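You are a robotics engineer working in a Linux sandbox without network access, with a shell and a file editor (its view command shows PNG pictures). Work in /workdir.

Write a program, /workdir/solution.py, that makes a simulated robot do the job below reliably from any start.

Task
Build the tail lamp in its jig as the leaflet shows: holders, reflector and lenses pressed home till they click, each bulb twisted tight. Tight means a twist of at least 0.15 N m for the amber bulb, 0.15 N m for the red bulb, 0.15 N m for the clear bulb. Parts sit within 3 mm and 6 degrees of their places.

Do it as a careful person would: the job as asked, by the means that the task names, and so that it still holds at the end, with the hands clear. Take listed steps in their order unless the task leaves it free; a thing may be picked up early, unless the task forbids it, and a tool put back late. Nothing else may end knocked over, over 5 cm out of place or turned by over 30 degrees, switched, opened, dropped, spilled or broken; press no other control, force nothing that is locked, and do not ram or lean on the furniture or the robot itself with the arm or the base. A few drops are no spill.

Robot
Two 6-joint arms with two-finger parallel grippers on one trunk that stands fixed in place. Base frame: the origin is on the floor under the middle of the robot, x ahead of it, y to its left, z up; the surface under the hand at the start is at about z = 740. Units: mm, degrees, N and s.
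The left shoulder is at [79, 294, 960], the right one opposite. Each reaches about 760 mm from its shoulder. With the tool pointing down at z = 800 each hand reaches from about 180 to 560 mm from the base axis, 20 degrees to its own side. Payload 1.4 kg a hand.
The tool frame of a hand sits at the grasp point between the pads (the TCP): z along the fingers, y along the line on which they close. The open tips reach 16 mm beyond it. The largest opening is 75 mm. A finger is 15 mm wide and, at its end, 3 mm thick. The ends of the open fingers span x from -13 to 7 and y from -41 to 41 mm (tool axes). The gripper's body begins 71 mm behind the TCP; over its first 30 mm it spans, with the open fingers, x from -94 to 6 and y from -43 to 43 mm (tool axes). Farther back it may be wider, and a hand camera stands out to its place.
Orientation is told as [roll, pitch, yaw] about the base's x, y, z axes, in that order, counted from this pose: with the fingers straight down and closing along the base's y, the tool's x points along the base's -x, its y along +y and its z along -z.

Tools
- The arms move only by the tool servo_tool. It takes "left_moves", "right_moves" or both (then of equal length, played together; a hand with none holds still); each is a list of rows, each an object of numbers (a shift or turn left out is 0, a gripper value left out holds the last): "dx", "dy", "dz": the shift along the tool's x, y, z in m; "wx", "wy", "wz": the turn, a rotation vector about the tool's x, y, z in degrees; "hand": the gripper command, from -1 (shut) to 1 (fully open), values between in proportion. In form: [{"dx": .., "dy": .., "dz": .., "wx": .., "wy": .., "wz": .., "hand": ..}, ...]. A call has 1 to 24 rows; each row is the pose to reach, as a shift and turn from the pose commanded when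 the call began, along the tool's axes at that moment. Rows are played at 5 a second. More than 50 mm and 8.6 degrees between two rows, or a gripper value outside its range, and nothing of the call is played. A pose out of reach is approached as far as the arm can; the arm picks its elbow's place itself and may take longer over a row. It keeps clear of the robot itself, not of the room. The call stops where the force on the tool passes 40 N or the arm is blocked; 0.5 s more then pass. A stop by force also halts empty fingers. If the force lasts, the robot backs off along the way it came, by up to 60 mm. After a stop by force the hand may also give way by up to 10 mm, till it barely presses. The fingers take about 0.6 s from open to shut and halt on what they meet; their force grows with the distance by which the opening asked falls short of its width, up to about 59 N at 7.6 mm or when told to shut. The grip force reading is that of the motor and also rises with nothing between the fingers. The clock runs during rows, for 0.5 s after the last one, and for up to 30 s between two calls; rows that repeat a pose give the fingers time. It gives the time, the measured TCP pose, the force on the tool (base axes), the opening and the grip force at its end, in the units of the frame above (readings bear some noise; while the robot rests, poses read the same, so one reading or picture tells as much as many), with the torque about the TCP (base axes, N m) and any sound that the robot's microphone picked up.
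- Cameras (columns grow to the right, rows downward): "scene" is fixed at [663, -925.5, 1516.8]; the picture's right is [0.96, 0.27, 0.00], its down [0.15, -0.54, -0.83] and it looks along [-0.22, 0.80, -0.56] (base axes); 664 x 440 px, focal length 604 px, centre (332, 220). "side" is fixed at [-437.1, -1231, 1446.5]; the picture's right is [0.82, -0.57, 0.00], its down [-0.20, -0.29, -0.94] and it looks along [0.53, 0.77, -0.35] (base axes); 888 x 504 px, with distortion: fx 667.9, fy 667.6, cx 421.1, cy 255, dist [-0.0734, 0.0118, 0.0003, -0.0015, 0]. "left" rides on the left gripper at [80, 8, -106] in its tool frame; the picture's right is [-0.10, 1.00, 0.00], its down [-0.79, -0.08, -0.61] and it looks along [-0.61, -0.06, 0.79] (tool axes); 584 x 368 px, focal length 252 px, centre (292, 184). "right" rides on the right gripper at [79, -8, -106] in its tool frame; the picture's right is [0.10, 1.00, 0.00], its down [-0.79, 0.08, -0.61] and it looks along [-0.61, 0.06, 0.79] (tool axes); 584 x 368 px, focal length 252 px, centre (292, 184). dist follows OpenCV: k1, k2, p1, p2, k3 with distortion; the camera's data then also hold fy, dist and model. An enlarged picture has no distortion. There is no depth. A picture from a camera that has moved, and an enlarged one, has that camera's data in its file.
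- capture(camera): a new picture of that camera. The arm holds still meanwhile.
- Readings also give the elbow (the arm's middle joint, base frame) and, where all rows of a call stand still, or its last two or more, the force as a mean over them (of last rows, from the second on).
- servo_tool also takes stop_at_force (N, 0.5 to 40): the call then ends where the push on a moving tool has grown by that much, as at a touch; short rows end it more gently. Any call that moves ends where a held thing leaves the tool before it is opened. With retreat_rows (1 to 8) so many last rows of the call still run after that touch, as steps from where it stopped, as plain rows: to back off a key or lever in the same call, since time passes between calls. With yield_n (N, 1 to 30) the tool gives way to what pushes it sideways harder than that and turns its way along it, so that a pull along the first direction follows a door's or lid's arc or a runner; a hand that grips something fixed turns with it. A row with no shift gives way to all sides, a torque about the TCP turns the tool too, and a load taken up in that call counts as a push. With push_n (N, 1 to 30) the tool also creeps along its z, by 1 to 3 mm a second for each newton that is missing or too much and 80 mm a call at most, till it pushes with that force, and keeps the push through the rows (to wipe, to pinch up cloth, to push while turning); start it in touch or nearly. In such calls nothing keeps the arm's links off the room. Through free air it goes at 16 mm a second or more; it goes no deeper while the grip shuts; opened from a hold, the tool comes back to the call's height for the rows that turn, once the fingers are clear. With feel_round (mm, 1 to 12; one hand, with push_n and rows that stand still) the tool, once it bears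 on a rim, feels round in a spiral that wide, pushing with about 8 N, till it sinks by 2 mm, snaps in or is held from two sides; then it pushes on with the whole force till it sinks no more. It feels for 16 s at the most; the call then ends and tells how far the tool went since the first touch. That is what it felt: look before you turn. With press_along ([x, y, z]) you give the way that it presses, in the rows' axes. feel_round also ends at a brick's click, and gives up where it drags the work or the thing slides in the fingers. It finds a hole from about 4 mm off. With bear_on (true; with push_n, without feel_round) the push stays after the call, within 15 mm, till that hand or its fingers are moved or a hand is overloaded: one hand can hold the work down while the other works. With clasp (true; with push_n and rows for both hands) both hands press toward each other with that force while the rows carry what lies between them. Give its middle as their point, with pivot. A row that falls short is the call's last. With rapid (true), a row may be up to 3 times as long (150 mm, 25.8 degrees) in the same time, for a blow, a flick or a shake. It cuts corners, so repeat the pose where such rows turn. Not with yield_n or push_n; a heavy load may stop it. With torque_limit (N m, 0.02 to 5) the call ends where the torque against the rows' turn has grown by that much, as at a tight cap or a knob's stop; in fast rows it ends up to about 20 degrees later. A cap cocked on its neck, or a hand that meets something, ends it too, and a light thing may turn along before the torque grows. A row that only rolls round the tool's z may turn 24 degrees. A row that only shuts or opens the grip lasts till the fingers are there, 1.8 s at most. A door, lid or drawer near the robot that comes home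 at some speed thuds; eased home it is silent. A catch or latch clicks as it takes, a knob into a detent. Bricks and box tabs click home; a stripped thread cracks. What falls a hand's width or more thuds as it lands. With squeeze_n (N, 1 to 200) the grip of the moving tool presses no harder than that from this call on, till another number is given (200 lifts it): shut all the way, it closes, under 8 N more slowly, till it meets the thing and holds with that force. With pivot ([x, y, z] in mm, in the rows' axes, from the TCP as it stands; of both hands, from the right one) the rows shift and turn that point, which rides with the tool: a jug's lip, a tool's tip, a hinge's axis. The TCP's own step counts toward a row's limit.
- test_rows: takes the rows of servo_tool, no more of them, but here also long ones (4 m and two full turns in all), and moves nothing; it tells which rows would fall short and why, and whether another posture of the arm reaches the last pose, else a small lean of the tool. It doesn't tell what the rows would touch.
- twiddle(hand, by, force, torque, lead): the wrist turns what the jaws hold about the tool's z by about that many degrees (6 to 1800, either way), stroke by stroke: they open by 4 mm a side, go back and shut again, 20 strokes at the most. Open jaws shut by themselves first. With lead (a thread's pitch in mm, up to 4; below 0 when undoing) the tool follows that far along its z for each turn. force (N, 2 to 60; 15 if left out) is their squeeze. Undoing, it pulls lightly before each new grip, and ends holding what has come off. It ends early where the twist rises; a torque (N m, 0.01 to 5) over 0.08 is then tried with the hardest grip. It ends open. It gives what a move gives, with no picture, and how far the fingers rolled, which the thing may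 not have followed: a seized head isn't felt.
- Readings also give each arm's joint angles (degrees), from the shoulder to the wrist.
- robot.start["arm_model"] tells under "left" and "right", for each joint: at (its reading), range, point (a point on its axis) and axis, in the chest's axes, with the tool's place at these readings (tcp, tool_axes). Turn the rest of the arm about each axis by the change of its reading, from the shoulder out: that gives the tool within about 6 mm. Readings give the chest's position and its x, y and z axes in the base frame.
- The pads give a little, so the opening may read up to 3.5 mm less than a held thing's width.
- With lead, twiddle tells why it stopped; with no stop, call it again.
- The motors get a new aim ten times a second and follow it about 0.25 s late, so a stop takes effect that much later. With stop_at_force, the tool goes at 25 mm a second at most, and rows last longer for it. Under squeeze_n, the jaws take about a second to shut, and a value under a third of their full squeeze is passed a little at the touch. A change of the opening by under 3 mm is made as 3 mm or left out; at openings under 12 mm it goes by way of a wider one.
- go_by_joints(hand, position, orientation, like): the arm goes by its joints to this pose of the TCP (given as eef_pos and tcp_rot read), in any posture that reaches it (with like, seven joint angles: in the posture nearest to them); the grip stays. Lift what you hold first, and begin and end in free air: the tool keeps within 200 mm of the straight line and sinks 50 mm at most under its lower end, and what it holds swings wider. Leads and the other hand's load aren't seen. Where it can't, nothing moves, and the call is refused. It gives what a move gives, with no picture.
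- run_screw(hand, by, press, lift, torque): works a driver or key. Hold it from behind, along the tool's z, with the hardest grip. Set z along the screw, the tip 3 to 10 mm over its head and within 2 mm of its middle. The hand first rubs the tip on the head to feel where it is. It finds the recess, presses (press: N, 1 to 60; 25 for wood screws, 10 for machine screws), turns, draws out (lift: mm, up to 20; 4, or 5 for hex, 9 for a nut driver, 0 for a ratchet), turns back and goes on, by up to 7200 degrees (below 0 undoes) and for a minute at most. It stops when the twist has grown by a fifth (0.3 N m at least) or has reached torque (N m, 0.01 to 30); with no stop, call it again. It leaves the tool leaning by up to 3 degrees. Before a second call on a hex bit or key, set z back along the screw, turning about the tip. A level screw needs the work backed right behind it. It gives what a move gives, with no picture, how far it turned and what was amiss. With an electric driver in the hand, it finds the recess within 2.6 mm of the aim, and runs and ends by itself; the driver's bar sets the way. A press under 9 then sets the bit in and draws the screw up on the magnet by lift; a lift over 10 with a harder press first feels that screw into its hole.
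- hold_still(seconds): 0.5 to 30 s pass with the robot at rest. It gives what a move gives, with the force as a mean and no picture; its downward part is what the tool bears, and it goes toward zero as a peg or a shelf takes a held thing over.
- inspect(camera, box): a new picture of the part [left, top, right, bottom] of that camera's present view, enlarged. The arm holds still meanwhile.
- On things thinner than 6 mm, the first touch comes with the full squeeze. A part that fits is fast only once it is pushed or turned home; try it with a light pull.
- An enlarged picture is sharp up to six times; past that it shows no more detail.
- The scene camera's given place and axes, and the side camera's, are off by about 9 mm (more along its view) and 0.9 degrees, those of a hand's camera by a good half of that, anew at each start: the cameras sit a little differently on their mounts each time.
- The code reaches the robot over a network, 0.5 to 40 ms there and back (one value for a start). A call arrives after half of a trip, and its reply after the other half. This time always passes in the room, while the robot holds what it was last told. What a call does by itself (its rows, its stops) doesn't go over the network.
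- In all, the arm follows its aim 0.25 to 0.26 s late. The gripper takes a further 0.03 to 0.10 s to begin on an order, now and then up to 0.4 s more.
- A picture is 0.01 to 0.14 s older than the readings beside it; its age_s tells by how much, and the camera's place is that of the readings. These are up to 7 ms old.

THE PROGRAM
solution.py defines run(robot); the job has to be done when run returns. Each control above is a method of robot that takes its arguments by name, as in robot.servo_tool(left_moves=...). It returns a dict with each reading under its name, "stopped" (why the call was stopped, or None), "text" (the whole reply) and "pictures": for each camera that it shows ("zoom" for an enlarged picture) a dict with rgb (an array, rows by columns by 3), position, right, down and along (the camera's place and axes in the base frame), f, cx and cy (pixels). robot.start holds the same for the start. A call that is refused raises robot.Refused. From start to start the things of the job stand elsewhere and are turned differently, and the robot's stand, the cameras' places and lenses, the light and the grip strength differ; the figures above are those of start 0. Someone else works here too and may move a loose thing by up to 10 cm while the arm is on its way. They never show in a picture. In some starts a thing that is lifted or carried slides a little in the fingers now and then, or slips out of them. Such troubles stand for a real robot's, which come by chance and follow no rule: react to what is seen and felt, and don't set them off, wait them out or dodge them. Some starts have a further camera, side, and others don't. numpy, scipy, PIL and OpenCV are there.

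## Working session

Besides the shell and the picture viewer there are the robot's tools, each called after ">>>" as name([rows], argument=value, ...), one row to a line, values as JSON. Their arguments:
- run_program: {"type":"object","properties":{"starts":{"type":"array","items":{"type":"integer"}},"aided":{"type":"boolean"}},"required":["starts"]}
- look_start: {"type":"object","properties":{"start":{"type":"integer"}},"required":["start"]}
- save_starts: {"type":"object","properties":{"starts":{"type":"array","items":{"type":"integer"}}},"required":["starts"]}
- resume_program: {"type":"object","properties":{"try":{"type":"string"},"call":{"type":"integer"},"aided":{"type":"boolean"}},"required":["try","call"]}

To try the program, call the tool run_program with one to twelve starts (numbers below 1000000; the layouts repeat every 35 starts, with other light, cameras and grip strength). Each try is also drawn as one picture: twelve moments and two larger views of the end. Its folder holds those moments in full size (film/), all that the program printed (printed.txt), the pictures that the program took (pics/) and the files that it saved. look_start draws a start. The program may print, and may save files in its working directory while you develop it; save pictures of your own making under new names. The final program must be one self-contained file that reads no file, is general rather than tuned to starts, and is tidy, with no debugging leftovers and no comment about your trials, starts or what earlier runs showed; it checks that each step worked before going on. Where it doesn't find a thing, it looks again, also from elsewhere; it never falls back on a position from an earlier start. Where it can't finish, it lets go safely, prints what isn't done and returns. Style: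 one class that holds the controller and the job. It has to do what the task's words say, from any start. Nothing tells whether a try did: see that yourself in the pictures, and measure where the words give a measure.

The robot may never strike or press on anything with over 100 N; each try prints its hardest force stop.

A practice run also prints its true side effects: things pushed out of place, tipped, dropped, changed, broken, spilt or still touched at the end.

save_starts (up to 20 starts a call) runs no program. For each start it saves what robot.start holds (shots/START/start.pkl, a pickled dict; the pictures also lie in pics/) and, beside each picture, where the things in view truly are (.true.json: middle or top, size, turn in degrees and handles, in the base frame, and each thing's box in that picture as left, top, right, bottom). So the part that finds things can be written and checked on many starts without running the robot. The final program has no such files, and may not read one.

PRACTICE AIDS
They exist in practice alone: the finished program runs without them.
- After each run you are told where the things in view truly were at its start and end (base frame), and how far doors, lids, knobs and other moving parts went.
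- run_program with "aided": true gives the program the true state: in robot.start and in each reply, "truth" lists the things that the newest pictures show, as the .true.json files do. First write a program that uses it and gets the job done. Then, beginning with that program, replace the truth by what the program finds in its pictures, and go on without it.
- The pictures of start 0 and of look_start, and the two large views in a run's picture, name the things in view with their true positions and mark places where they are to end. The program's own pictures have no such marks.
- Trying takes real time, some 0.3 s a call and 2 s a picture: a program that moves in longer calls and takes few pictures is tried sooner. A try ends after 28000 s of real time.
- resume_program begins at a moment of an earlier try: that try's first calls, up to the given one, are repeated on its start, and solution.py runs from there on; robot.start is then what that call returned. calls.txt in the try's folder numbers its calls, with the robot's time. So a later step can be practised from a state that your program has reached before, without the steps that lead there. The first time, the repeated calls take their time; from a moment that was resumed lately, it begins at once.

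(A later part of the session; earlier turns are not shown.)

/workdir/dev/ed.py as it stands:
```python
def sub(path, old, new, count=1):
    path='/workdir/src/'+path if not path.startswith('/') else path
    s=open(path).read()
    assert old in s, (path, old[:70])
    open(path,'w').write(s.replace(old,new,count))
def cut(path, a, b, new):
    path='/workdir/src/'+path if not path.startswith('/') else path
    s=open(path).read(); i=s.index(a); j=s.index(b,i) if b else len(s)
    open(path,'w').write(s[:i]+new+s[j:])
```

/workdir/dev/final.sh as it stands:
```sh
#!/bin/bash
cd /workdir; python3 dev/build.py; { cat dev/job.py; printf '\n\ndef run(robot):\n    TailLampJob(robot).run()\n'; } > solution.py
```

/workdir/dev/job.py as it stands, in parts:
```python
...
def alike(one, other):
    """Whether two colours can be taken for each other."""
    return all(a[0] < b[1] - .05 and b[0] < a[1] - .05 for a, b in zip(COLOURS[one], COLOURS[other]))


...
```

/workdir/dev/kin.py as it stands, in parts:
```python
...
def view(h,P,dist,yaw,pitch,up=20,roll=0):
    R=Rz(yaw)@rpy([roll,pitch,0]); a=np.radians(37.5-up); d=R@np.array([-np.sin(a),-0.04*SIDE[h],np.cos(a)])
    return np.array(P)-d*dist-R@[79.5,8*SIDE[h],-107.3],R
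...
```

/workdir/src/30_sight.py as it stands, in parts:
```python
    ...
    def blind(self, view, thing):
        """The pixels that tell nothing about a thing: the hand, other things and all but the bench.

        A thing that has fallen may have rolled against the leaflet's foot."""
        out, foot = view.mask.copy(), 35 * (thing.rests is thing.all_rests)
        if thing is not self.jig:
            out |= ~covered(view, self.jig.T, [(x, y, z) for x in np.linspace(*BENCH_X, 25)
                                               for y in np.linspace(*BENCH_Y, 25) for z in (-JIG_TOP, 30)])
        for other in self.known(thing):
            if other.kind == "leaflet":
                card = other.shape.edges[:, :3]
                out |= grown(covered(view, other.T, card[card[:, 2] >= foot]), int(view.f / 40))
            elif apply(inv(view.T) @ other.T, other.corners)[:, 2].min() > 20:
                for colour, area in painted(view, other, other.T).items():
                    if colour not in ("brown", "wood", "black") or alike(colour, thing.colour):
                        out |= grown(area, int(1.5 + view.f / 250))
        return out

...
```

>>> run_program(starts=[4017,4018,4019,4020,4021,4022], aided=true)

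```text
start 4017: the program ran to its end; ended at 1012 s after 813 calls; force stops 0; side effects: none; picture: runs/090_start4017/film.png
truly, at the start (base frame, mm): tail lamp housing middle [287.0, 0.0, 752.0], turned -63.0 degrees; green bulb holder middle [244.0, -177.0, 755.0], turned -115.0 degrees; blue bulb holder middle [552.0, -165.0, 755.0], turned 169.0 degrees; yellow bulb holder middle [442.0, 30.0, 763.0], turned 103.0 degrees; amber bulb middle [434.0, -329.0, 751.0], turned -68.0 degrees; red bulb middle [457.0, -123.0, 751.0], turned 29.0 degrees; clear bulb middle [559.0, -98.0, 751.0], turned 15.0 degrees; red reflector middle [335.0, -371.0, 747.0], turned 36.0 degrees; amber lens middle [529.0, 272.0, 768.0], turned -77.0 degrees; red lens middle [378.0, 389.0, 768.0], turned -148.0 degrees; clear lens middle [265.0, 315.0, 768.0], turned -37.0 degrees; orange lead middle [277.0, -505.0, 743.0]; white lead middle [365.0, -505.0, 743.0]; orange plug middle [256.0, -603.0, 747.0], turned -180.0 degrees; orange plug middle [298.0, -603.0, 747.0], turned 180.0 degrees; white plug middle [344.0, -603.0, 747.0], turned -180.0 degrees
truly, at the end (base frame, mm): tail lamp housing middle [449.0, 49.0, 760.0], turned -90.0 degrees; green bulb holder middle [450.0, 135.0, 769.0], turned 115.0 degrees; blue bulb holder middle [449.0, 73.0, 769.0], turned 127.0 degrees; yellow bulb holder middle [449.0, 11.0, 769.0], turned 84.0 degrees; amber bulb middle [450.0, 135.0, 793.0], turned 62.0 degrees; red bulb middle [449.0, 73.0, 792.0], turned 72.0 degrees; clear bulb middle [625.0, 32.0, 754.0], turned -109.0 degrees; red reflector middle [335.0, -371.0, 747.0], turned 36.0 degrees; amber lens middle [529.0, 272.0, 768.0], turned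 -77.0 degrees; red lens middle [378.0, 389.0, 768.0], turned -148.0 degrees; clear lens middle [265.0, 315.0, 768.0], turned -37.0 degrees; bulb board middle [399.0, -225.0, 751.0], turned -90.0 degrees; orange lead middle [277.0, -505.0, 743.0]; white lead middle [365.0, -505.0, 743.0]; green lead middle [453.0, -505.0, 743.0]; orange plug middle [256.0, -603.0, 747.0], turned -180.0 degrees
The clear bulb slipped out of the right hand.
Not done: clear bulb, reflector, amber lens, red lens, clear lens

start 4018: the program ran to its end; ended at 1174 s after 836 calls; force stops 0; side effects: none; picture: runs/090_start4018/film.png
truly, at the start (base frame, mm): tail lamp housing middle [645.0, -29.0, 752.0], turned 94.0 degrees; green bulb holder middle [489.0, -370.0, 755.0], turned -128.0 degrees; blue bulb holder middle [539.0, 52.0, 763.0], turned 113.0 degrees; yellow bulb holder middle [355.0, -47.0, 755.0], turned 1.0 degrees; amber bulb middle [381.0, -127.0, 751.0], turned -169.0 degrees; red bulb middle [394.0, -194.0, 751.0], turned 176.0 degrees; clear bulb middle [340.0, -159.0, 751.0], turned -53.0 degrees; red reflector middle [625.0, -403.0, 747.0], turned -101.0 degrees; amber lens middle [575.0, 280.0, 768.0], turned 140.0 degrees; red lens middle [692.0, 239.0, 768.0], turned -92.0 degrees; clear lens middle [432.0, 192.0, 768.0], turned -58.0 degrees; bulb board middle [544.0, -246.0, 751.0], turned -82.0 degrees
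truly, at the end (base frame, mm): tail lamp housing middle [549.0, 1.0, 760.0], turned -90.0 degrees; green bulb holder middle [549.0, 87.0, 769.0], turned -82.0 degrees; blue bulb holder middle [549.0, 25.0, 769.0], turned 157.0 degrees; yellow bulb holder middle [549.0, -37.0, 769.0], turned -95.0 degrees; amber bulb middle [549.0, 86.0, 793.0], turned 9.0 degrees; red bulb middle [550.0, 25.0, 792.0], turned 57.0 degrees; clear bulb middle [550.0, -37.0, 792.0], turned 124.0 degrees; red reflector middle [550.0, -93.0, 773.0], turned -90.0 degrees; amber lens middle [549.0, 87.0, 795.0], turned -90.0 degrees; red lens middle [549.0, 25.0, 795.0], turned 90.0 degrees; clear lens middle [549.0, -37.0, 795.0], turned 0.0 degrees; orange lead middle [377.0, -555.0, 743.0]; bulb board middle [544.0, -246.0, 751.0], turned -82.0 degrees; white lead middle [466.0, -555.0, 743.0]; orange plug middle [356.0, -653.0, 747.0], turned -180.0 degrees; orange plug middle [398.0, -653.0, 747.0], turned -180.0 degrees
The reflector slipped out of the right hand.
The amber lens slipped out of the left hand.
The amber lens slipped out of the left hand.
The red lens slipped out of the left hand.
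The red lens slipped out of the right hand.
The clear lens slipped out of the left hand.
The clear lens slipped out of the left hand.
The tail lamp is built.

start 4019: the program ran to its end; ended at 436 s after 372 calls; force stops 0; side effects: none; picture: runs/090_start4019/film.png
truly, at the start (base frame, mm): tail lamp housing middle [359.0, 186.0, 752.0], turned -110.0 degrees; green bulb holder middle [496.0, 180.0, 763.0], turned -150.0 degrees; blue bulb holder middle [461.0, -286.0, 755.0], turned -150.0 degrees; yellow bulb holder middle [313.0, -38.0, 755.0], turned 33.0 degrees; amber bulb middle [582.0, -15.0, 751.0], turned -115.0 degrees; red bulb middle [473.0, -148.0, 761.0], turned 65.0 degrees; clear bulb middle [341.0, -178.0, 755.0], turned -178.0 degrees; red reflector middle [628.0, -158.0, 747.0], turned 58.0 degrees; amber lens middle [619.0, 185.0, 768.0], turned 118.0 degrees; red lens middle [553.0, 384.0, 768.0], turned -169.0 degrees; clear lens middle [402.0, 512.0, 768.0], turned -6.0 degrees; orange lead middle [327.0, -405.0, 743.0]; orange plug middle [306.0, -503.0, 747.0], turned -180.0 degrees; orange plug middle [348.0, -503.0, 747.0], turned 180.0 degrees; white plug middle [394.0, -503.0, 747.0], turned -180.0 degrees; white lead middle [415.0, -405.0, 743.0]
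truly, at the end (base frame, mm): tail lamp housing middle [500.0, 150.0, 760.0], turned -90.0 degrees; green bulb holder middle [500.0, 235.0, 769.0], turned -156.0 degrees; blue bulb holder middle [500.0, 173.0, 769.0], turned 10.0 degrees; yellow bulb holder middle [213.0, 75.0, 62.0], turned 81.0 degrees; amber bulb middle [582.0, -15.0, 751.0], turned -115.0 degrees; red bulb middle [473.0, -148.0, 761.0], turned 65.0 degrees; clear bulb middle [341.0, -178.0, 755.0], turned -178.0 degrees; red reflector middle [628.0, -158.0, 747.0], turned 58.0 degrees; amber lens middle [619.0, 185.0, 768.0], turned 118.0 degrees; red lens middle [553.0, 384.0, 768.0], turned -169.0 degrees; clear lens middle [402.0, 512.0, 768.0], turned -6.0 degrees; orange lead middle [327.0, -405.0, 743.0]; white lead middle [415.0, -405.0, 743.0]; orange plug middle [306.0, -503.0, 747.0], turned -180.0 degrees; orange plug middle [348.0, -503.0, 747.0], turned 180.0 degrees; white plug middle [394.0, -503.0, 747.0], turned -180.0 degrees
The blue holder slipped out of the right hand.
The yellow holder slipped out of the left hand.
Not done: yellow holder, amber bulb, red bulb, clear bulb, reflector, amber lens, red lens, clear lens

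start 4020: the program ran to its end; ended at 449 s after 404 calls; force stops 0; side effects: tl turn holder on the floor; picture: runs/090_start4020/film.png
truly, at the start (base frame, mm): tail lamp housing middle [292.0, 104.0, 752.0], turned -89.0 degrees; green bulb holder middle [389.0, -248.0, 755.0], turned -7.0 degrees; blue bulb holder middle [372.0, 54.0, 755.0], turned -44.0 degrees; yellow bulb holder middle [453.0, 76.0, 763.0], turned -85.0 degrees; amber bulb middle [439.0, 151.0, 759.0], turned 127.0 degrees; red bulb middle [549.0, -5.0, 751.0], turned -145.0 degrees; clear bulb middle [206.0, 123.0, 751.0], turned 154.0 degrees; red reflector middle [583.0, 116.0, 747.0], turned 170.0 degrees; amber lens middle [444.0, 350.0, 768.0], turned 176.0 degrees; red lens middle [623.0, 344.0, 768.0], turned -148.0 degrees; clear lens middle [278.0, 284.0, 768.0], turned 36.0 degrees; orange lead middle [277.0, -405.0, 743.0]; white lead middle [365.0, -405.0, 743.0]; orange plug middle [298.0, -503.0, 747.0], turned 180.0 degrees; white plug middle [344.0, -503.0, 747.0], turned -180.0 degrees; orange plug middle [256.0, -503.0, 747.0], turned -180.0 degrees
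truly, at the end (base frame, mm): tail lamp housing middle [449.0, 149.0, 760.0], turned -90.0 degrees; green bulb holder middle [-89.0, -433.0, 16.0], turned 166.0 degrees; blue bulb holder middle [372.0, 54.0, 755.0], turned -44.0 degrees; yellow bulb holder middle [341.0, 373.0, 755.0], turned 19.0 degrees; amber bulb middle [266.0, 417.0, 751.0], turned -76.0 degrees; red bulb middle [549.0, -5.0, 751.0], turned -145.0 degrees; clear bulb middle [206.0, 123.0, 751.0], turned 154.0 degrees; red reflector middle [583.0, 116.0, 747.0], turned 170.0 degrees; amber lens middle [444.0, 350.0, 768.0], turned 176.0 degrees; red lens middle [623.0, 344.0, 768.0], turned -148.0 degrees; clear lens middle [278.0, 284.0, 768.0], turned 36.0 degrees; orange lead middle [277.0, -405.0, 743.0]; white lead middle [365.0, -405.0, 743.0]; orange plug middle [256.0, -503.0, 747.0], turned -180.0 degrees; orange plug middle [298.0, -503.0, 747.0], turned 180.0 degrees; white plug middle [344.0, -503.0, 747.0], turned -180.0 degrees
The green holder slipped out of the right hand.
Not done: green holder, blue holder, yellow holder, amber bulb, red bulb, clear bulb, reflector, amber lens, red lens, clear lens

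start 4021: the program ran to its end; ended at 1380 s after 1042 calls; force stops 0; side effects: none; picture: runs/090_start4021/film.png
truly, at the start (base frame, mm): tail lamp housing middle [351.0, 189.0, 752.0], turned -94.0 degrees; green bulb holder middle [266.0, -199.0, 755.0], turned -55.0 degrees; blue bulb holder middle [350.0, -401.0, 755.0], turned 169.0 degrees; yellow bulb holder middle [550.0, -105.0, 755.0], turned 6.0 degrees; amber bulb middle [244.0, -294.0, 751.0], turned 126.0 degrees; red bulb middle [487.0, -128.0, 759.0], turned -75.0 degrees; clear bulb middle [368.0, -122.0, 751.0], turned -39.0 degrees; red reflector middle [280.0, -83.0, 747.0], turned -162.0 degrees; amber lens middle [478.0, 291.0, 768.0], turned 3.0 degrees; red lens middle [261.0, 322.0, 768.0], turned -94.0 degrees; clear lens middle [638.0, 274.0, 768.0], turned -111.0 degrees; orange lead middle [277.0, -555.0, 743.0]; white lead middle [366.0, -555.0, 743.0]; orange plug middle [256.0, -653.0, 747.0], turned -180.0 degrees; orange plug middle [298.0, -653.0, 747.0], turned -180.0 degrees; white plug middle [344.0, -653.0, 747.0], turned -180.0 degrees
truly, at the end (base frame, mm): tail lamp housing middle [450.0, 1.0, 760.0], turned -90.0 degrees; green bulb holder middle [450.0, 87.0, 769.0], turned 22.0 degrees; blue bulb holder middle [450.0, 25.0, 769.0], turned -33.0 degrees; yellow bulb holder middle [450.0, -37.0, 769.0], turned 22.0 degrees; amber bulb middle [450.0, 87.0, 792.0], turned 100.0 degrees; red bulb middle [450.0, 25.0, 792.0], turned 119.0 degrees; clear bulb middle [450.0, -38.0, 793.0], turned -73.0 degrees; red reflector middle [450.0, -93.0, 773.0], turned -90.0 degrees; amber lens middle [450.0, 87.0, 795.0], turned 0.0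 degrees; red lens middle [450.0, 25.0, 795.0], turned 179.0 degrees; clear lens middle [450.0, -37.0, 795.0], turned 90.0 degrees; bulb board middle [399.0, -275.0, 751.0], turned -90.0 degrees; orange lead middle [277.0, -555.0, 743.0]; white lead middle [366.0, -555.0, 743.0]; green lead middle [454.0, -555.0, 743.0]; orange plug middle [256.0, -653.0, 747.0], turned -180.0 degrees
The housing slipped out of the left hand.
The green holder slipped out of the right hand.
The amber bulb slipped out of the right hand.
The clear bulb slipped out of the right hand.
The amber lens slipped out of the left hand.
The red lens slipped out of the left hand.
The clear lens slipped out of the left hand.
The tail lamp is built.

start 4022: the program ran to its end; ended at 1003 s after 720 calls; force stops 0; side effects: none; picture: runs/090_start4022/film.png
truly, at the start (base frame, mm): tail lamp housing middle [389.0, 76.0, 752.0], turned -86.0 degrees; green bulb holder middle [467.0, 94.0, 755.0], turned 15.0 degrees; blue bulb holder middle [459.0, 3.0, 755.0], turned -38.0 degrees; yellow bulb holder middle [549.0, -428.0, 755.0], turned 94.0 degrees; amber bulb middle [341.0, -196.0, 751.0], turned -96.0 degrees; red bulb middle [338.0, -48.0, 751.0], turned 67.0 degrees; clear bulb middle [379.0, -106.0, 751.0], turned 104.0 degrees; red reflector middle [658.0, -162.0, 747.0], turned 165.0 degrees; amber lens middle [640.0, 185.0, 768.0], turned -93.0 degrees; red lens middle [645.0, -31.0, 768.0], turned -158.0 degrees; clear lens middle [413.0, 335.0, 768.0], turned 130.0 degrees; bulb board middle [499.0, -275.0, 751.0], turned -90.0 degrees
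truly, at the end (base frame, mm): tail lamp housing middle [550.0, 1.0, 760.0], turned -90.0 degrees; green bulb holder middle [550.0, 87.0, 769.0], turned 19.0 degrees; blue bulb holder middle [550.0, 25.0, 769.0], turned -82.0 degrees; yellow bulb holder middle [550.0, -37.0, 769.0], turned 153.0 degrees; amber bulb middle [550.0, 87.0, 792.0], turned 83.0 degrees; red bulb middle [550.0, 25.0, 792.0], turned 94.0 degrees; clear bulb middle [550.0, -37.0, 792.0], turned -176.0 degrees; red reflector middle [550.0, -93.0, 773.0], turned -90.0 degrees; amber lens middle [550.0, 87.0, 795.0], turned 0.0 degrees; red lens middle [550.0, 25.0, 795.0], turned 90.0 degrees; clear lens middle [550.0, -37.0, 795.0], turned -90.0 degrees; bulb board middle [499.0, -275.0, 751.0], turned -90.0 degrees; orange lead middle [377.0, -555.0, 743.0]; white lead middle [465.0, -555.0, 743.0]; orange plug middle [356.0, -653.0, 747.0], turned -180.0 degrees; orange plug middle [398.0, -653.0, 747.0], turned 180.0 degrees
The amber lens slipped out of the left hand.
The red lens slipped out of the right hand.
The clear lens slipped out of the left hand.
The tail lamp is built.
```

```bash
cd /workdir; dev/sm.sh 090 | cut -c1-420
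```

```text
== 090_start4017 Not done: clear bulb, reflector, amber lens, red lens, clear lens
caught ! #280; insert red bulb! #282; install red bulb! #282; DROP clear bulb #351; insert clear bulb! #352; install clear bulb! #352; plan clear bulb left lean0 cost62.9; plan clear bulb left lean0 cost60.6; plan clear bulb right lean0 cost999.0; locate clear bulb! #423; install clear bulb! #423; plan clear bulb right lean42 cost47.1; plan clear bulb right lean0 cost61.3; plan clear bulb right lean36 cost56.0; plan 
== 090_start4018 The tail lamp is built.
plan housing right lean-48 cost25.3 final=False; DROP reflector #423; insert reflector! #424; install reflector! #424; plan reflector right lean132 cost51.4 final=False; plan reflector right lean132 cost52.3 final=False; DROP amber lens #490; insert amber lens! #491; install amber lens! #491; STOP #549; insert amber lens x3; THUD #643; DROP red lens #644; insert red lens! #645; install red lens! #645; plan red lens r
== 090_start4019 Not done: yellow holder, amber bulb, red bulb, clear bulb, reflector, amber lens
DROP blue holder #150; insert blue holder! #151; install blue holder! #151; sight_seated blue holder! #157; sight_seated blue holder! #160; sight_seated blue holder! #163; THUD #209; DROP yellow holder #209; insert yellow holder! #210; install yellow holder! #210; sight_seated yellow holder! #216; sight_seated yellow holder! #219; sight_seated yellow holder! #222; search yellow holder! #270; locate yellow holder! #27
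== 090_start4020 Not done: green holder, blue holder, yellow holder, amber bulb, red bulb, clear 
THUD #144; DROP green holder #144; THUD #145; insert green holder! #145; install green holder! #145; search green holder! #198; locate green holder! #198; install green holder! #198; search green holder! #345; locate green holder! #345; install green holder! #345; search green holder! #388; locate green holder! #388; install green holder! #388; install green holder! #391; install green holder! #394; install green hol
== 090_start4021 The tail lamp is built.
plan red bulb right lean0 cost35.9; DROP housing #96; insert housing! #97; install housing! #97; pick housing! #115; DROP green holder #158; insert green holder! #159; install green holder! #159; DROP amber bulb #268; insert amber bulb! #269; install amber bulb! #269; plan amber bulb left lean42 cost29.8; caught ! #318; insert amber bulb! #320; install amber bulb! #320; DROP clear bulb #447; insert clear bulb! #448; 
== 090_start4022 The tail lamp is built.
tighten clear bulb! #341; install clear bulb! #341; DROP amber lens #428; insert amber lens! #429; install amber lens! #429; DROP red lens #521; plan red lens right lean-42 cost31.5; plan red lens right lean-48 cost41.2; plan red lens right lean-42 cost31.8; plan red lens right lean-120 cost32.7; pick red lens! #549; plan red lens right lean-120 cost32.7; plan red lens right lean36 cost41.9; plan red lens right lean-
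```

```bash
cd /workdir; grep -n -B2 "LOST" runs/090_start4018/log.txt | cut -c1-210 | tail -22;  awk '/DROP clear bulb/{f=1} f' runs/090_start4017/log.txt | grep -v "^  #\|refit jig\|refit housing\|sight_seated housing\|check_housing\|left_standing" | cut -c1-125 | head -48
```

```text
645-  #491 t694 l6  at[553.6 132.8 873. ] F[0.1 0.2 0.9] M0.02 w0.0 g44 
646: LOST slip amber lens lean-24 w55.6 #491
--
718-  #549 t762 l17  at[391.    9.4 850.4] F[ 0.2 -1.3  0.1] M-0.02 w35.2 g0 stopped in row 6 (left hand): the held thing left the tool; the commanded pose is now the measured one
719-  #550 t764 l3  at[390.8   9.2 850.5] F[-0.4 -0.3 -0.2] M-0.02 w17.3 g0 
720: LOST slip amber lens lean90 w56.2 #550
--
835- DROP red lens at [550.4  28.9 883.3] 16/16 #644
836-  #645 t901 l6  at[553.6  28.5 884.5] F[-3.3  0.1 -0.7] M0.04 w0.0 g45 
837: LOST slip red lens lean-48 w55.6 #645
--
879- plan red lens right lean-60 cost18.1 final=False skew0 to[380.3 -36.1 788.7]
880-  #674 t955 r20  at[369.7 -45.5 826.8] F[-0.6  0.   1.1] M0.0 w0.0 g17 
881: LOST slip red lens lean-60 w55.6 #674
--
959-  #732 t1043 l3  at[430.7 195.6 845.9] F[-0.4 -0.2 -0.3] M0.0 w39.0 g0 stopped in row 3 (left hand): the held thing left the tool; the commanded pose is now the measured one
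960-  #733 t1044 l3  at[430.9 195.9 845.5] F[ 0.9 -0.5 -0.2] M-0.01 w22.9 g0 
961: LOST slip clear lens lean0 w55.7 #733
--
982- DROP clear lens at [436.9 165.6 851.6] 10/26 #749
983-  #750 t1068 l6  at[437.2 165.9 851.3] F[ 1.  -0.8 -0.9] M-0.02 w0.0 g44 
984: LOST slip clear lens lean-90 w55.7 #750
 DROP clear bulb at [448.4   7.9 852. ] 17/17 #351
 LOST slip clear bulb lean48 w23.8 #352
= insert clear bulb -> False #352 t494
= install clear bulb -> False #352 t494
 plan clear bulb left lean0 cost1.0 final=True skew0 to[448.1  11.3 813.3]
 refit clear bulb q0.06 found0.42 col0.14 n168 d[5.3 3.8 2.8] rot[ 6.3  7.7 -0.7] #360 true[625.0, 32.0, 754.0] tilt98 mine[4
 refit clear bulb q0.00 found0.15 col0.00 n135 d[ 3.1 -2.5 -0.3] rot[ 1.5  0.8 -0.7] #360 true[625.0, 32.0, 754.0] tilt98 min
 refit clear bulb q0.00 found0.30 col0.00 n89 d[-4.3  2.9  3.3] rot[0.2 0.5 7.4] #360 true[625.0, 32.0, 754.0] tilt98 mine[44
 refit clear bulb q0.00 found0.22 col0.00 n126 d[-9.8 -0.6  1.9] rot[-2.9  3.3 -0.8] #360 true[625.0, 32.0, 754.0] tilt98 min
 refit clear bulb q0.00 found0.14 col0.00 n132 d[ 3.7 -1.6  0.8] rot[-1.8 -0.8  0.7] #360 true[625.0, 32.0, 754.0] tilt98 min
 accept clear bulb False q0.08 at[432.9   7.9 785.7] tilt82 err[-192.1  -24.1   31.7] ttilt98 #360
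 accept clear bulb True q0.16 at[666.   75.3 750.8] tilt81 err[41.  43.3 -3.2] ttilt98 #361
 plan clear bulb left lean0 cost62.9 final=False skew0 to[327.1   4.9 761.7]
 accept clear bulb False q0.08 at[668.5  74.4 751. ] tilt81 err[43.5 42.4 -3. ] ttilt98 #364
 accept clear bulb True q0.19 at[684.7 182.3 751.1] tilt82 err[ 59.7 150.3  -2.9] ttilt98 #365
 plan clear bulb left lean0 cost60.6 final=False skew0 to[327.1   4.9 761.7]
 accept clear bulb False q0.31 at[732.6 276.2 750.6] tilt82 err[107.6 244.2  -3.4] ttilt98 #368
 accept clear bulb True q0.21 at[681.4 182.4 751.9] tilt84 err[ 56.4 150.4  -2.1] ttilt98 #369
 plan clear bulb left lean0 cost60.6 final=False skew0 to[327.1   4.9 761.7]
 accept clear bulb False q0.12 at[685.5 179.4 750.9] tilt81 err[ 60.5 147.4  -3.1] ttilt98 #372
 accept clear bulb True q0.22 at[685.1 179.2 751.5] tilt80 err[ 60.1 147.2  -2.5] ttilt98 #373
 accept clear bulb False q0.23 at[644.1  10.4 750.7] tilt81 err[ 19.1 -21.6  -3.3] ttilt98 #385
 accept clear bulb False q0.38 at[ 771.  -132.7  750.8] tilt81 err[ 146.  -164.7   -3.2] ttilt98 #399
 accept clear bulb False q0.17 at[657.5   3.8 750.9] tilt81 err[ 32.5 -28.2  -3.1] ttilt98 #404
 accept clear bulb False None  #407
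 accept clear bulb False q0.25 at[196.5 398.  752.1] tilt82 err[-428.5  366.    -1.9] ttilt98 #410
 accept clear bulb False q0.21 at[192.9 518.4 750.8] tilt81 err[-432.1  486.4   -3.2] ttilt98 #413
 accept clear bulb True q0.38 at[ 770.8 -132.7  750.9] tilt81 err[ 145.8 -164.7   -3.1] ttilt98 #413
= search clear bulb -> True #413 t566
 plan clear bulb right lean0 cost999.0 final=True skew0 to[448.1  11.3 813.3]
 accept clear bulb False q0.12 at[ 770.4 -133.7  750.9] tilt81 err[ 145.4 -165.7   -3.1] ttilt98 #418
 accept clear bulb True q0.37 at[ 764.1 -137.   754.4] tilt77 err[ 139.1 -169.     0.4] ttilt98 #419
 plan clear bulb right lean0 cost999.0 final=True skew0 to[448.1  11.3 813.3]
 accept clear bulb False q0.01 at[ 773.4 -138.   745.1] tilt77 err[ 148.4 -170.    -8.9] ttilt98 #422
 accept clear bulb False q0.01 at[ 764.  -138.5  750.7] tilt78 err[ 139.  -170.5   -3.3] ttilt98 #423
= locate clear bulb -> False #423 t580
= install clear bulb -> False #423 t580
 accept clear bulb False q0.27 at[640.5 -76.  750.8] tilt81 err[  15.5 -108.    -3.2] ttilt98 #440
 accept clear bulb True q0.51 at[ 645.1 -111.4  750.6] tilt80 err[  20.1 -143.4   -3.4] ttilt98 #454
= search clear bulb -> True #454 t608
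 plan clear bulb right lean42 cost47.1 final=True skew0 to[445.1  13.5 812.2]
 accept clear bulb False q0.17 at[ 634.8 -101.7  757.6] tilt87 err[   9.8 -133.7    3.6] ttilt98 #457
 accept clear bulb True q0.24 at[641.1 -83.  753.9] tilt83 err[  16.1 -115.    -0.1] ttilt98 #458
 plan clear bulb right lean0 cost61.3 final=False skew0 to[324.5   7.9 761.7]
 accept clear bulb False None  #461
 accept clear bulb False None  #462
 accept clear bulb True q0.63 at[638.1 -96.5 751.1] tilt81 err[  13.1 -128.5   -2.9] ttilt98 #476
= search clear bulb -> True #476 t631
```

```bash
cd /workdir/dev; python3 - <<'E'
from ed import sub
sub('30_sight.py','''        A thing that has fallen may have rolled against the leaflet's foot."""
        out, foot = view.mask.copy(), 35 * (thing.rests is thing.all_rests)
''','''        A thing that has fallen may have rolled against the leaflet's foot, where only a coloured one shows."""
        out, foot = view.mask.copy(), 35 * (thing.rests is thing.all_rests and not alike(thing.colour, "white"))
''')
E
cd ..; dev/final.sh; cp solution.py dev/cand_091.py; awk 'length>120{print FILENAME": "FNR}' solution.py; python3 -m pyflakes solution.py 2>&1 | head; grep -n "open(\|pickle\|truth\|print(\|import " solution.py; grep -n "^class \|^def run" solution.py; sed -n 1,30p solution.py; wc -l solution.py
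```

```text
python3.13: No module named pyflakes
8:from itertools import chain, islice, tee
9:from types import SimpleNamespace as Record
11:import cv2
12:import numpy as np
13:from scipy.spatial import ConvexHull
14:from scipy.spatial.transform import Rotation
1650:            print(f"The {thing.name} slipped out of the {hand} hand.")
2128:            print(f"{action.__name__} failed: {trouble}")
2158:        print("Not done: " + ", ".join(undone) if undone else "The tail lamp is built.")
659:class TailLampJob:
2161:def run(robot):
"""Builds the tail lamp in its jig: housing, holders, bulbs, reflector, lenses.

Each arm first calibrates itself by looking at the jig.  Parts are found by colour and outline
with the hand cameras, carried with grasps that a small planner picks (by way of the bench where
one grasp will not do), and every step is checked by sound, feel and sight.
Units are mm, degrees and N.  Poses are 4 x 4 matrices in the robot's base frame.
"""
from itertools import chain, islice, tee
from types import SimpleNamespace as Record

import cv2
import numpy as np
from scipy.spatial import ConvexHull
from scipy.spatial.transform import Rotation

inv, norm = np.linalg.inv, np.linalg.norm


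# ---------------------------------------------------------------- rigid motions

def pose(place=(0, 0, 0), axes=np.eye(3)):
    place, axes = np.asarray(place, float), np.asarray(axes, float)
    T = np.zeros(np.broadcast_shapes(place.shape[:-1], axes.shape[:-2]) + (4, 4))
    T[..., :3, :3], T[..., :3, 3], T[..., 3, 3] = axes, place, 1
    return T


def shift(x=0, y=0, z=0):
    return pose((x, y, z))

2162 solution.py
```

>>> run_program(starts=[1032,1033,1034,1035,1036,1037])

```text
start 1032: the program ran to its end; ended at 708 s after 541 calls; force stops 0; side effects: none; picture: runs/091_start1032/film.png
truly, at the start (base frame, mm): tail lamp housing middle [354.0, 38.0, 752.0], turned -86.0 degrees; green bulb holder middle [400.0, -171.0, 755.0], turned 169.0 degrees; blue bulb holder middle [306.0, -379.0, 755.0], turned -123.0 degrees; yellow bulb holder middle [516.0, -68.0, 763.0], turned -42.0 degrees; amber bulb middle [561.0, -181.0, 754.0], turned 58.0 degrees; red bulb middle [310.0, -227.0, 751.0], turned 121.0 degrees; clear bulb middle [459.0, -254.0, 755.0], turned 120.0 degrees; red reflector middle [484.0, -447.0, 747.0], turned 151.0 degrees; amber lens middle [547.0, 307.0, 768.0], turned -54.0 degrees; red lens middle [529.0, 208.0, 768.0], turned -29.0 degrees; clear lens middle [445.0, 286.0, 768.0], turned -2.0 degrees; bulb board middle [443.0, -327.0, 751.0], turned -91.0 degrees
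truly, at the end (base frame, mm): tail lamp housing middle [500.0, -50.0, 760.0], turned -90.0 degrees; green bulb holder middle [500.0, 36.0, 769.0], turned -113.0 degrees; blue bulb holder middle [500.0, -26.0, 769.0], turned 175.0 degrees; yellow bulb holder middle [500.0, -89.0, 769.0], turned 27.0 degrees; amber bulb middle [500.0, 36.0, 792.0], turned 8.0 degrees; red bulb middle [500.0, -27.0, 792.0], turned 65.0 degrees; clear bulb middle [500.0, -89.0, 793.0], turned 59.0 degrees; red reflector middle [500.0, -144.0, 773.0], turned -90.0 degrees; amber lens middle [500.0, 36.0, 795.0], turned -180.0 degrees; red lens middle [500.0, -26.0, 795.0], turned -90.0 degrees; clear lens middle [500.0, -88.0, 795.0], turned 90.0 degrees; bulb board middle [443.0, -327.0, 751.0], turned -91.0 degrees; orange lead middle [327.0, -605.0, 743.0]; white lead middle [415.0, -605.0, 743.0]; green lead middle [503.0, -605.0, 743.0]
The tail lamp is built.

start 1033: the program ran to its end; ended at 936 s after 678 calls; force stops 0; side effects: none; picture: runs/091_start1033/film.png
truly, at the start (base frame, mm): tail lamp housing middle [247.0, 259.0, 752.0], turned 89.0 degrees; green bulb holder middle [400.0, -234.0, 756.0], turned 0.0 degrees; blue bulb holder middle [266.0, -25.0, 755.0], turned -7.0 degrees; yellow bulb holder middle [407.0, -36.0, 756.0], turned 146.0 degrees; amber bulb middle [499.0, -34.0, 751.0], turned -85.0 degrees; red bulb middle [457.0, -262.0, 751.0], turned -175.0 degrees; clear bulb middle [553.0, -81.0, 751.0], turned 37.0 degrees; red reflector middle [333.0, 101.0, 747.0], turned 101.0 degrees; amber lens middle [577.0, 247.0, 768.0], turned -165.0 degrees; red lens middle [445.0, 376.0, 768.0], turned 141.0 degrees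; clear lens middle [341.0, 268.0, 768.0], turned 127.0 degrees; orange lead middle [277.0, -405.0, 743.0]; white lead middle [365.0, -405.0, 743.0]; orange plug middle [298.0, -503.0, 747.0], turned -180.0 degrees; orange plug middle [256.0, -503.0, 747.0], turned -180.0 degrees; white plug middle [344.0, -503.0, 747.0], turned -180.0 degrees
truly, at the end (base frame, mm): tail lamp housing middle [449.0, 150.0, 760.0], turned -90.0 degrees; green bulb holder middle [449.0, 236.0, 769.0], turned 158.0 degrees; blue bulb holder middle [449.0, 174.0, 769.0], turned -19.0 degrees; yellow bulb holder middle [450.0, 111.0, 769.0], turned 37.0 degrees; amber bulb middle [449.0, 236.0, 792.0], turned 125.0 degrees; red bulb middle [449.0, 173.0, 792.0], turned 154.0 degrees; clear bulb middle [450.0, 111.0, 793.0], turned 59.0 degrees; red reflector middle [450.0, 56.0, 773.0], turned 90.0 degrees; amber lens middle [449.0, 236.0, 795.0], turned 0.0 degrees; red lens middle [449.0, 174.0, 795.0], turned 0.0 degrees; clear lens middle [449.0, 112.0, 795.0], turned 90.0 degrees; orange lead middle [277.0, -405.0, 743.0]; white lead middle [365.0, -405.0, 743.0]; orange plug middle [256.0, -503.0, 747.0], turned -180.0 degrees; orange plug middle [298.0, -503.0, 747.0], turned -180.0 degrees; white plug middle [344.0, -503.0, 747.0], turned -180.0 degrees
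The tail lamp is built.

start 1034: the program ran to its end; ended at 695 s after 509 calls; force stops 0; side effects: none; picture: runs/091_start1034/film.png
truly, at the start (base frame, mm): tail lamp housing middle [302.0, -4.0, 752.0], turned 94.0 degrees; green bulb holder middle [470.0, -315.0, 755.0], turned -97.0 degrees; blue bulb holder middle [535.0, -230.0, 755.0], turned -107.0 degrees; yellow bulb holder middle [335.0, -218.0, 765.0], turned 137.0 degrees; amber bulb middle [385.0, -320.0, 751.0], turned 70.0 degrees; red bulb middle [438.0, -1.0, 759.0], turned -95.0 degrees; clear bulb middle [226.0, -52.0, 751.0], turned 138.0 degrees; red reflector middle [248.0, -168.0, 747.0], turned 170.0 degrees; amber lens middle [339.0, 294.0, 768.0], turned 117.0 degrees; red lens middle [631.0, 349.0, 768.0], turned -67.0 degrees; clear lens middle [511.0, 388.0, 768.0], turned 2.0 degrees; bulb board middle [391.0, -218.0, 751.0], turned -89.0 degrees; tail lamp leaflet middle [735.0, 0.0, 873.0], turned -102.0 degrees; orange lead middle [277.0, -505.0, 743.0]; white lead middle [366.0, -505.0, 743.0]
truly, at the end (base frame, mm): tail lamp housing middle [450.0, 50.0, 760.0], turned -90.0 degrees; green bulb holder middle [450.0, 136.0, 769.0], turned -7.0 degrees; blue bulb holder middle [450.0, 74.0, 769.0], turned -132.0 degrees; yellow bulb holder middle [450.0, 12.0, 769.0], turned 152.0 degrees; amber bulb middle [450.0, 136.0, 792.0], turned 76.0 degrees; red bulb middle [450.0, 74.0, 792.0], turned 81.0 degrees; clear bulb middle [450.0, 12.0, 792.0], turned 102.0 degrees; red reflector middle [450.0, -44.0, 773.0], turned 90.0 degrees; amber lens middle [450.0, 136.0, 795.0], turned 0.0 degrees; red lens middle [450.0, 74.0, 795.0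], turned -179.0 degrees; clear lens middle [450.0, 12.0, 795.0], turned -89.0 degrees; bulb board middle [391.0, -218.0, 751.0], turned -89.0 degrees; orange lead middle [277.0, -505.0, 743.0]; white lead middle [366.0, -505.0, 743.0]; green lead middle [454.0, -505.0, 743.0]; orange plug middle [298.0, -603.0, 747.0], turned -180.0 degrees
The tail lamp is built.

start 1035: the program ran to its end; ended at 634 s after 487 calls; force stops 0; side effects: none; picture: runs/091_start1035/film.png
truly, at the start (base frame, mm): tail lamp housing middle [294.0, 130.0, 752.0], turned -98.0 degrees; green bulb holder middle [626.0, -281.0, 755.0], turned 76.0 degrees; blue bulb holder middle [505.0, -327.0, 755.0], turned -133.0 degrees; yellow bulb holder middle [404.0, -395.0, 755.0], turned -135.0 degrees; amber bulb middle [440.0, -8.0, 759.0], turned 40.0 degrees; red bulb middle [354.0, -66.0, 751.0], turned 89.0 degrees; clear bulb middle [487.0, 10.0, 759.0], turned -65.0 degrees; red reflector middle [253.0, -69.0, 747.0], turned 92.0 degrees; amber lens middle [379.0, 378.0, 768.0], turned -76.0 degrees; red lens middle [609.0, 311.0, 768.0], turned 15.0 degrees; clear lens middle [536.0, 420.0, 768.0], turned -61.0 degrees; orange lead middle [277.0, -505.0, 743.0]; white lead middle [366.0, -505.0, 743.0]; orange plug middle [298.0, -603.0, 747.0], turned -180.0 degrees; green lead middle [454.0, -505.0, 743.0]; orange plug middle [256.0, -603.0, 747.0], turned -180.0 degrees
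truly, at the end (base frame, mm): tail lamp housing middle [450.0, 50.0, 760.0], turned -90.0 degrees; green bulb holder middle [450.0, 136.0, 769.0], turned 121.0 degrees; blue bulb holder middle [450.0, 73.0, 769.0], turned -118.0 degrees; yellow bulb holder middle [450.0, 11.0, 769.0], turned 132.0 degrees; amber bulb middle [450.0, 136.0, 792.0], turned -31.0 degrees; red bulb middle [450.0, 73.0, 792.0], turned 84.0 degrees; clear bulb middle [450.0, 11.0, 792.0], turned 78.0 degrees; red reflector middle [450.0, -44.0, 773.0], turned 90.0 degrees; amber lens middle [450.0, 136.0, 795.0], turned -180.0 degrees; red lens middle [450.0, 74.0, 795.0], turned -90.0 degrees; clear lens middle [450.0, 12.0, 795.0], turned -180.0 degrees; bulb board middle [399.0, -225.0, 751.0], turned -90.0 degrees; orange lead middle [277.0, -505.0, 743.0]; white lead middle [366.0, -505.0, 743.0]; green lead middle [454.0, -505.0, 743.0]; orange plug middle [256.0, -603.0, 747.0], turned -180.0 degrees
The tail lamp is built.

start 1036: the program ran to its end; ended at 797 s after 588 calls; force stops 0; side effects: none; picture: runs/091_start1036/film.png
truly, at the start (base frame, mm): tail lamp housing middle [373.0, 367.0, 752.0], turned 59.0 degrees; green bulb holder middle [629.0, -224.0, 755.0], turned 106.0 degrees; blue bulb holder middle [378.0, -190.0, 765.0], turned -99.0 degrees; yellow bulb holder middle [526.0, 147.0, 763.0], turned -72.0 degrees; amber bulb middle [455.0, -245.0, 761.0], turned -86.0 degrees; red bulb middle [618.0, -50.0, 751.0], turned -58.0 degrees; clear bulb middle [329.0, -212.0, 755.0], turned 173.0 degrees; red reflector middle [376.0, -24.0, 747.0], turned -27.0 degrees; amber lens middle [538.0, 307.0, 768.0], turned -52.0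 degrees; red lens middle [576.0, 458.0, 768.0], turned 180.0 degrees; clear lens middle [615.0, 160.0, 768.0], turned -91.0 degrees; bulb board middle [435.0, -227.0, 751.0], turned -100.0 degrees; orange lead middle [327.0, -455.0, 743.0]; white lead middle [415.0, -455.0, 743.0]; green lead middle [503.0, -455.0, 743.0]
truly, at the end (base frame, mm): tail lamp housing middle [500.0, 101.0, 760.0], turned -90.0 degrees; green bulb holder middle [500.0, 186.0, 769.0], turned 147.0 degrees; blue bulb holder middle [500.0, 124.0, 769.0], turned -98.0 degrees; yellow bulb holder middle [500.0, 62.0, 769.0], turned -15.0 degrees; amber bulb middle [500.0, 186.0, 792.0], turned 92.0 degrees; red bulb middle [500.0, 124.0, 792.0], turned -91.0 degrees; clear bulb middle [500.0, 62.0, 792.0], turned 74.0 degrees; red reflector middle [500.0, 7.0, 773.0], turned -89.0 degrees; amber lens middle [500.0, 187.0, 795.0], turned -180.0 degrees; red lens middle [500.0, 125.0, 795.0], turned 91.0 degrees; clear lens middle [500.0, 63.0, 795.0], turned -179.0 degrees; orange lead middle [327.0, -455.0, 743.0]; bulb board middle [433.0, -234.0, 751.0], turned -100.0 degrees; white lead middle [415.0, -455.0, 743.0]; orange plug middle [306.0, -553.0, 747.0], turned -180.0 degrees; orange plug middle [348.0, -553.0, 747.0], turned 180.0 degrees
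The tail lamp is built.

start 1037: the program ran to its end; ended at 750 s after 553 calls; force stops 0; side effects: none; picture: runs/091_start1037/film.png
truly, at the start (base frame, mm): tail lamp housing middle [299.0, 272.0, 752.0], turned 88.0 degrees; green bulb holder middle [458.0, 185.0, 763.0], turned -180.0 degrees; blue bulb holder middle [404.0, -68.0, 755.0], turned -98.0 degrees; yellow bulb holder middle [359.0, -358.0, 755.0], turned -132.0 degrees; amber bulb middle [525.0, 30.0, 751.0], turned 9.0 degrees; red bulb middle [459.0, -104.0, 751.0], turned 146.0 degrees; clear bulb middle [532.0, -226.0, 751.0], turned 90.0 degrees; red reflector middle [324.0, -20.0, 747.0], turned -25.0 degrees; amber lens middle [566.0, 364.0, 768.0], turned -113.0 degrees; red lens middle [570.0, 223.0, 768.0], turned -144.0 degrees; clear lens middle [408.0, 393.0, 768.0], turned -163.0 degrees; orange lead middle [277.0, -455.0, 743.0]; white lead middle [366.0, -455.0, 743.0]; orange plug middle [298.0, -553.0, 747.0], turned -180.0 degrees; orange plug middle [256.0, -553.0, 747.0], turned -180.0 degrees; white plug middle [344.0, -553.0, 747.0], turned -180.0 degrees
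truly, at the end (base frame, mm): tail lamp housing middle [449.0, 101.0, 760.0], turned -90.0 degrees; green bulb holder middle [449.0, 187.0, 769.0], turned -111.0 degrees; blue bulb holder middle [449.0, 125.0, 769.0], turned 109.0 degrees; yellow bulb holder middle [449.0, 63.0, 769.0], turned 30.0 degrees; amber bulb middle [449.0, 187.0, 792.0], turned -5.0 degrees; red bulb middle [449.0, 124.0, 792.0], turned 66.0 degrees; clear bulb middle [449.0, 63.0, 792.0], turned 110.0 degrees; red reflector middle [449.0, 7.0, 773.0], turned -90.0 degrees; amber lens middle [449.0, 187.0, 795.0], turned 180.0 degrees; red lens middle [449.0, 125.0, 795.0], turned 90.0 degrees; clear lens middle [449.0, 63.0, 795.0], turned 90.0 degrees; orange lead middle [277.0, -455.0, 743.0]; white lead middle [366.0, -455.0, 743.0]; bulb board middle [346.0, -180.0, 751.0], turned -97.0 degrees; orange plug middle [256.0, -553.0, 747.0], turned -180.0 degrees; orange plug middle [298.0, -553.0, 747.0], turned -180.0 degrees
The tail lamp is built.
```

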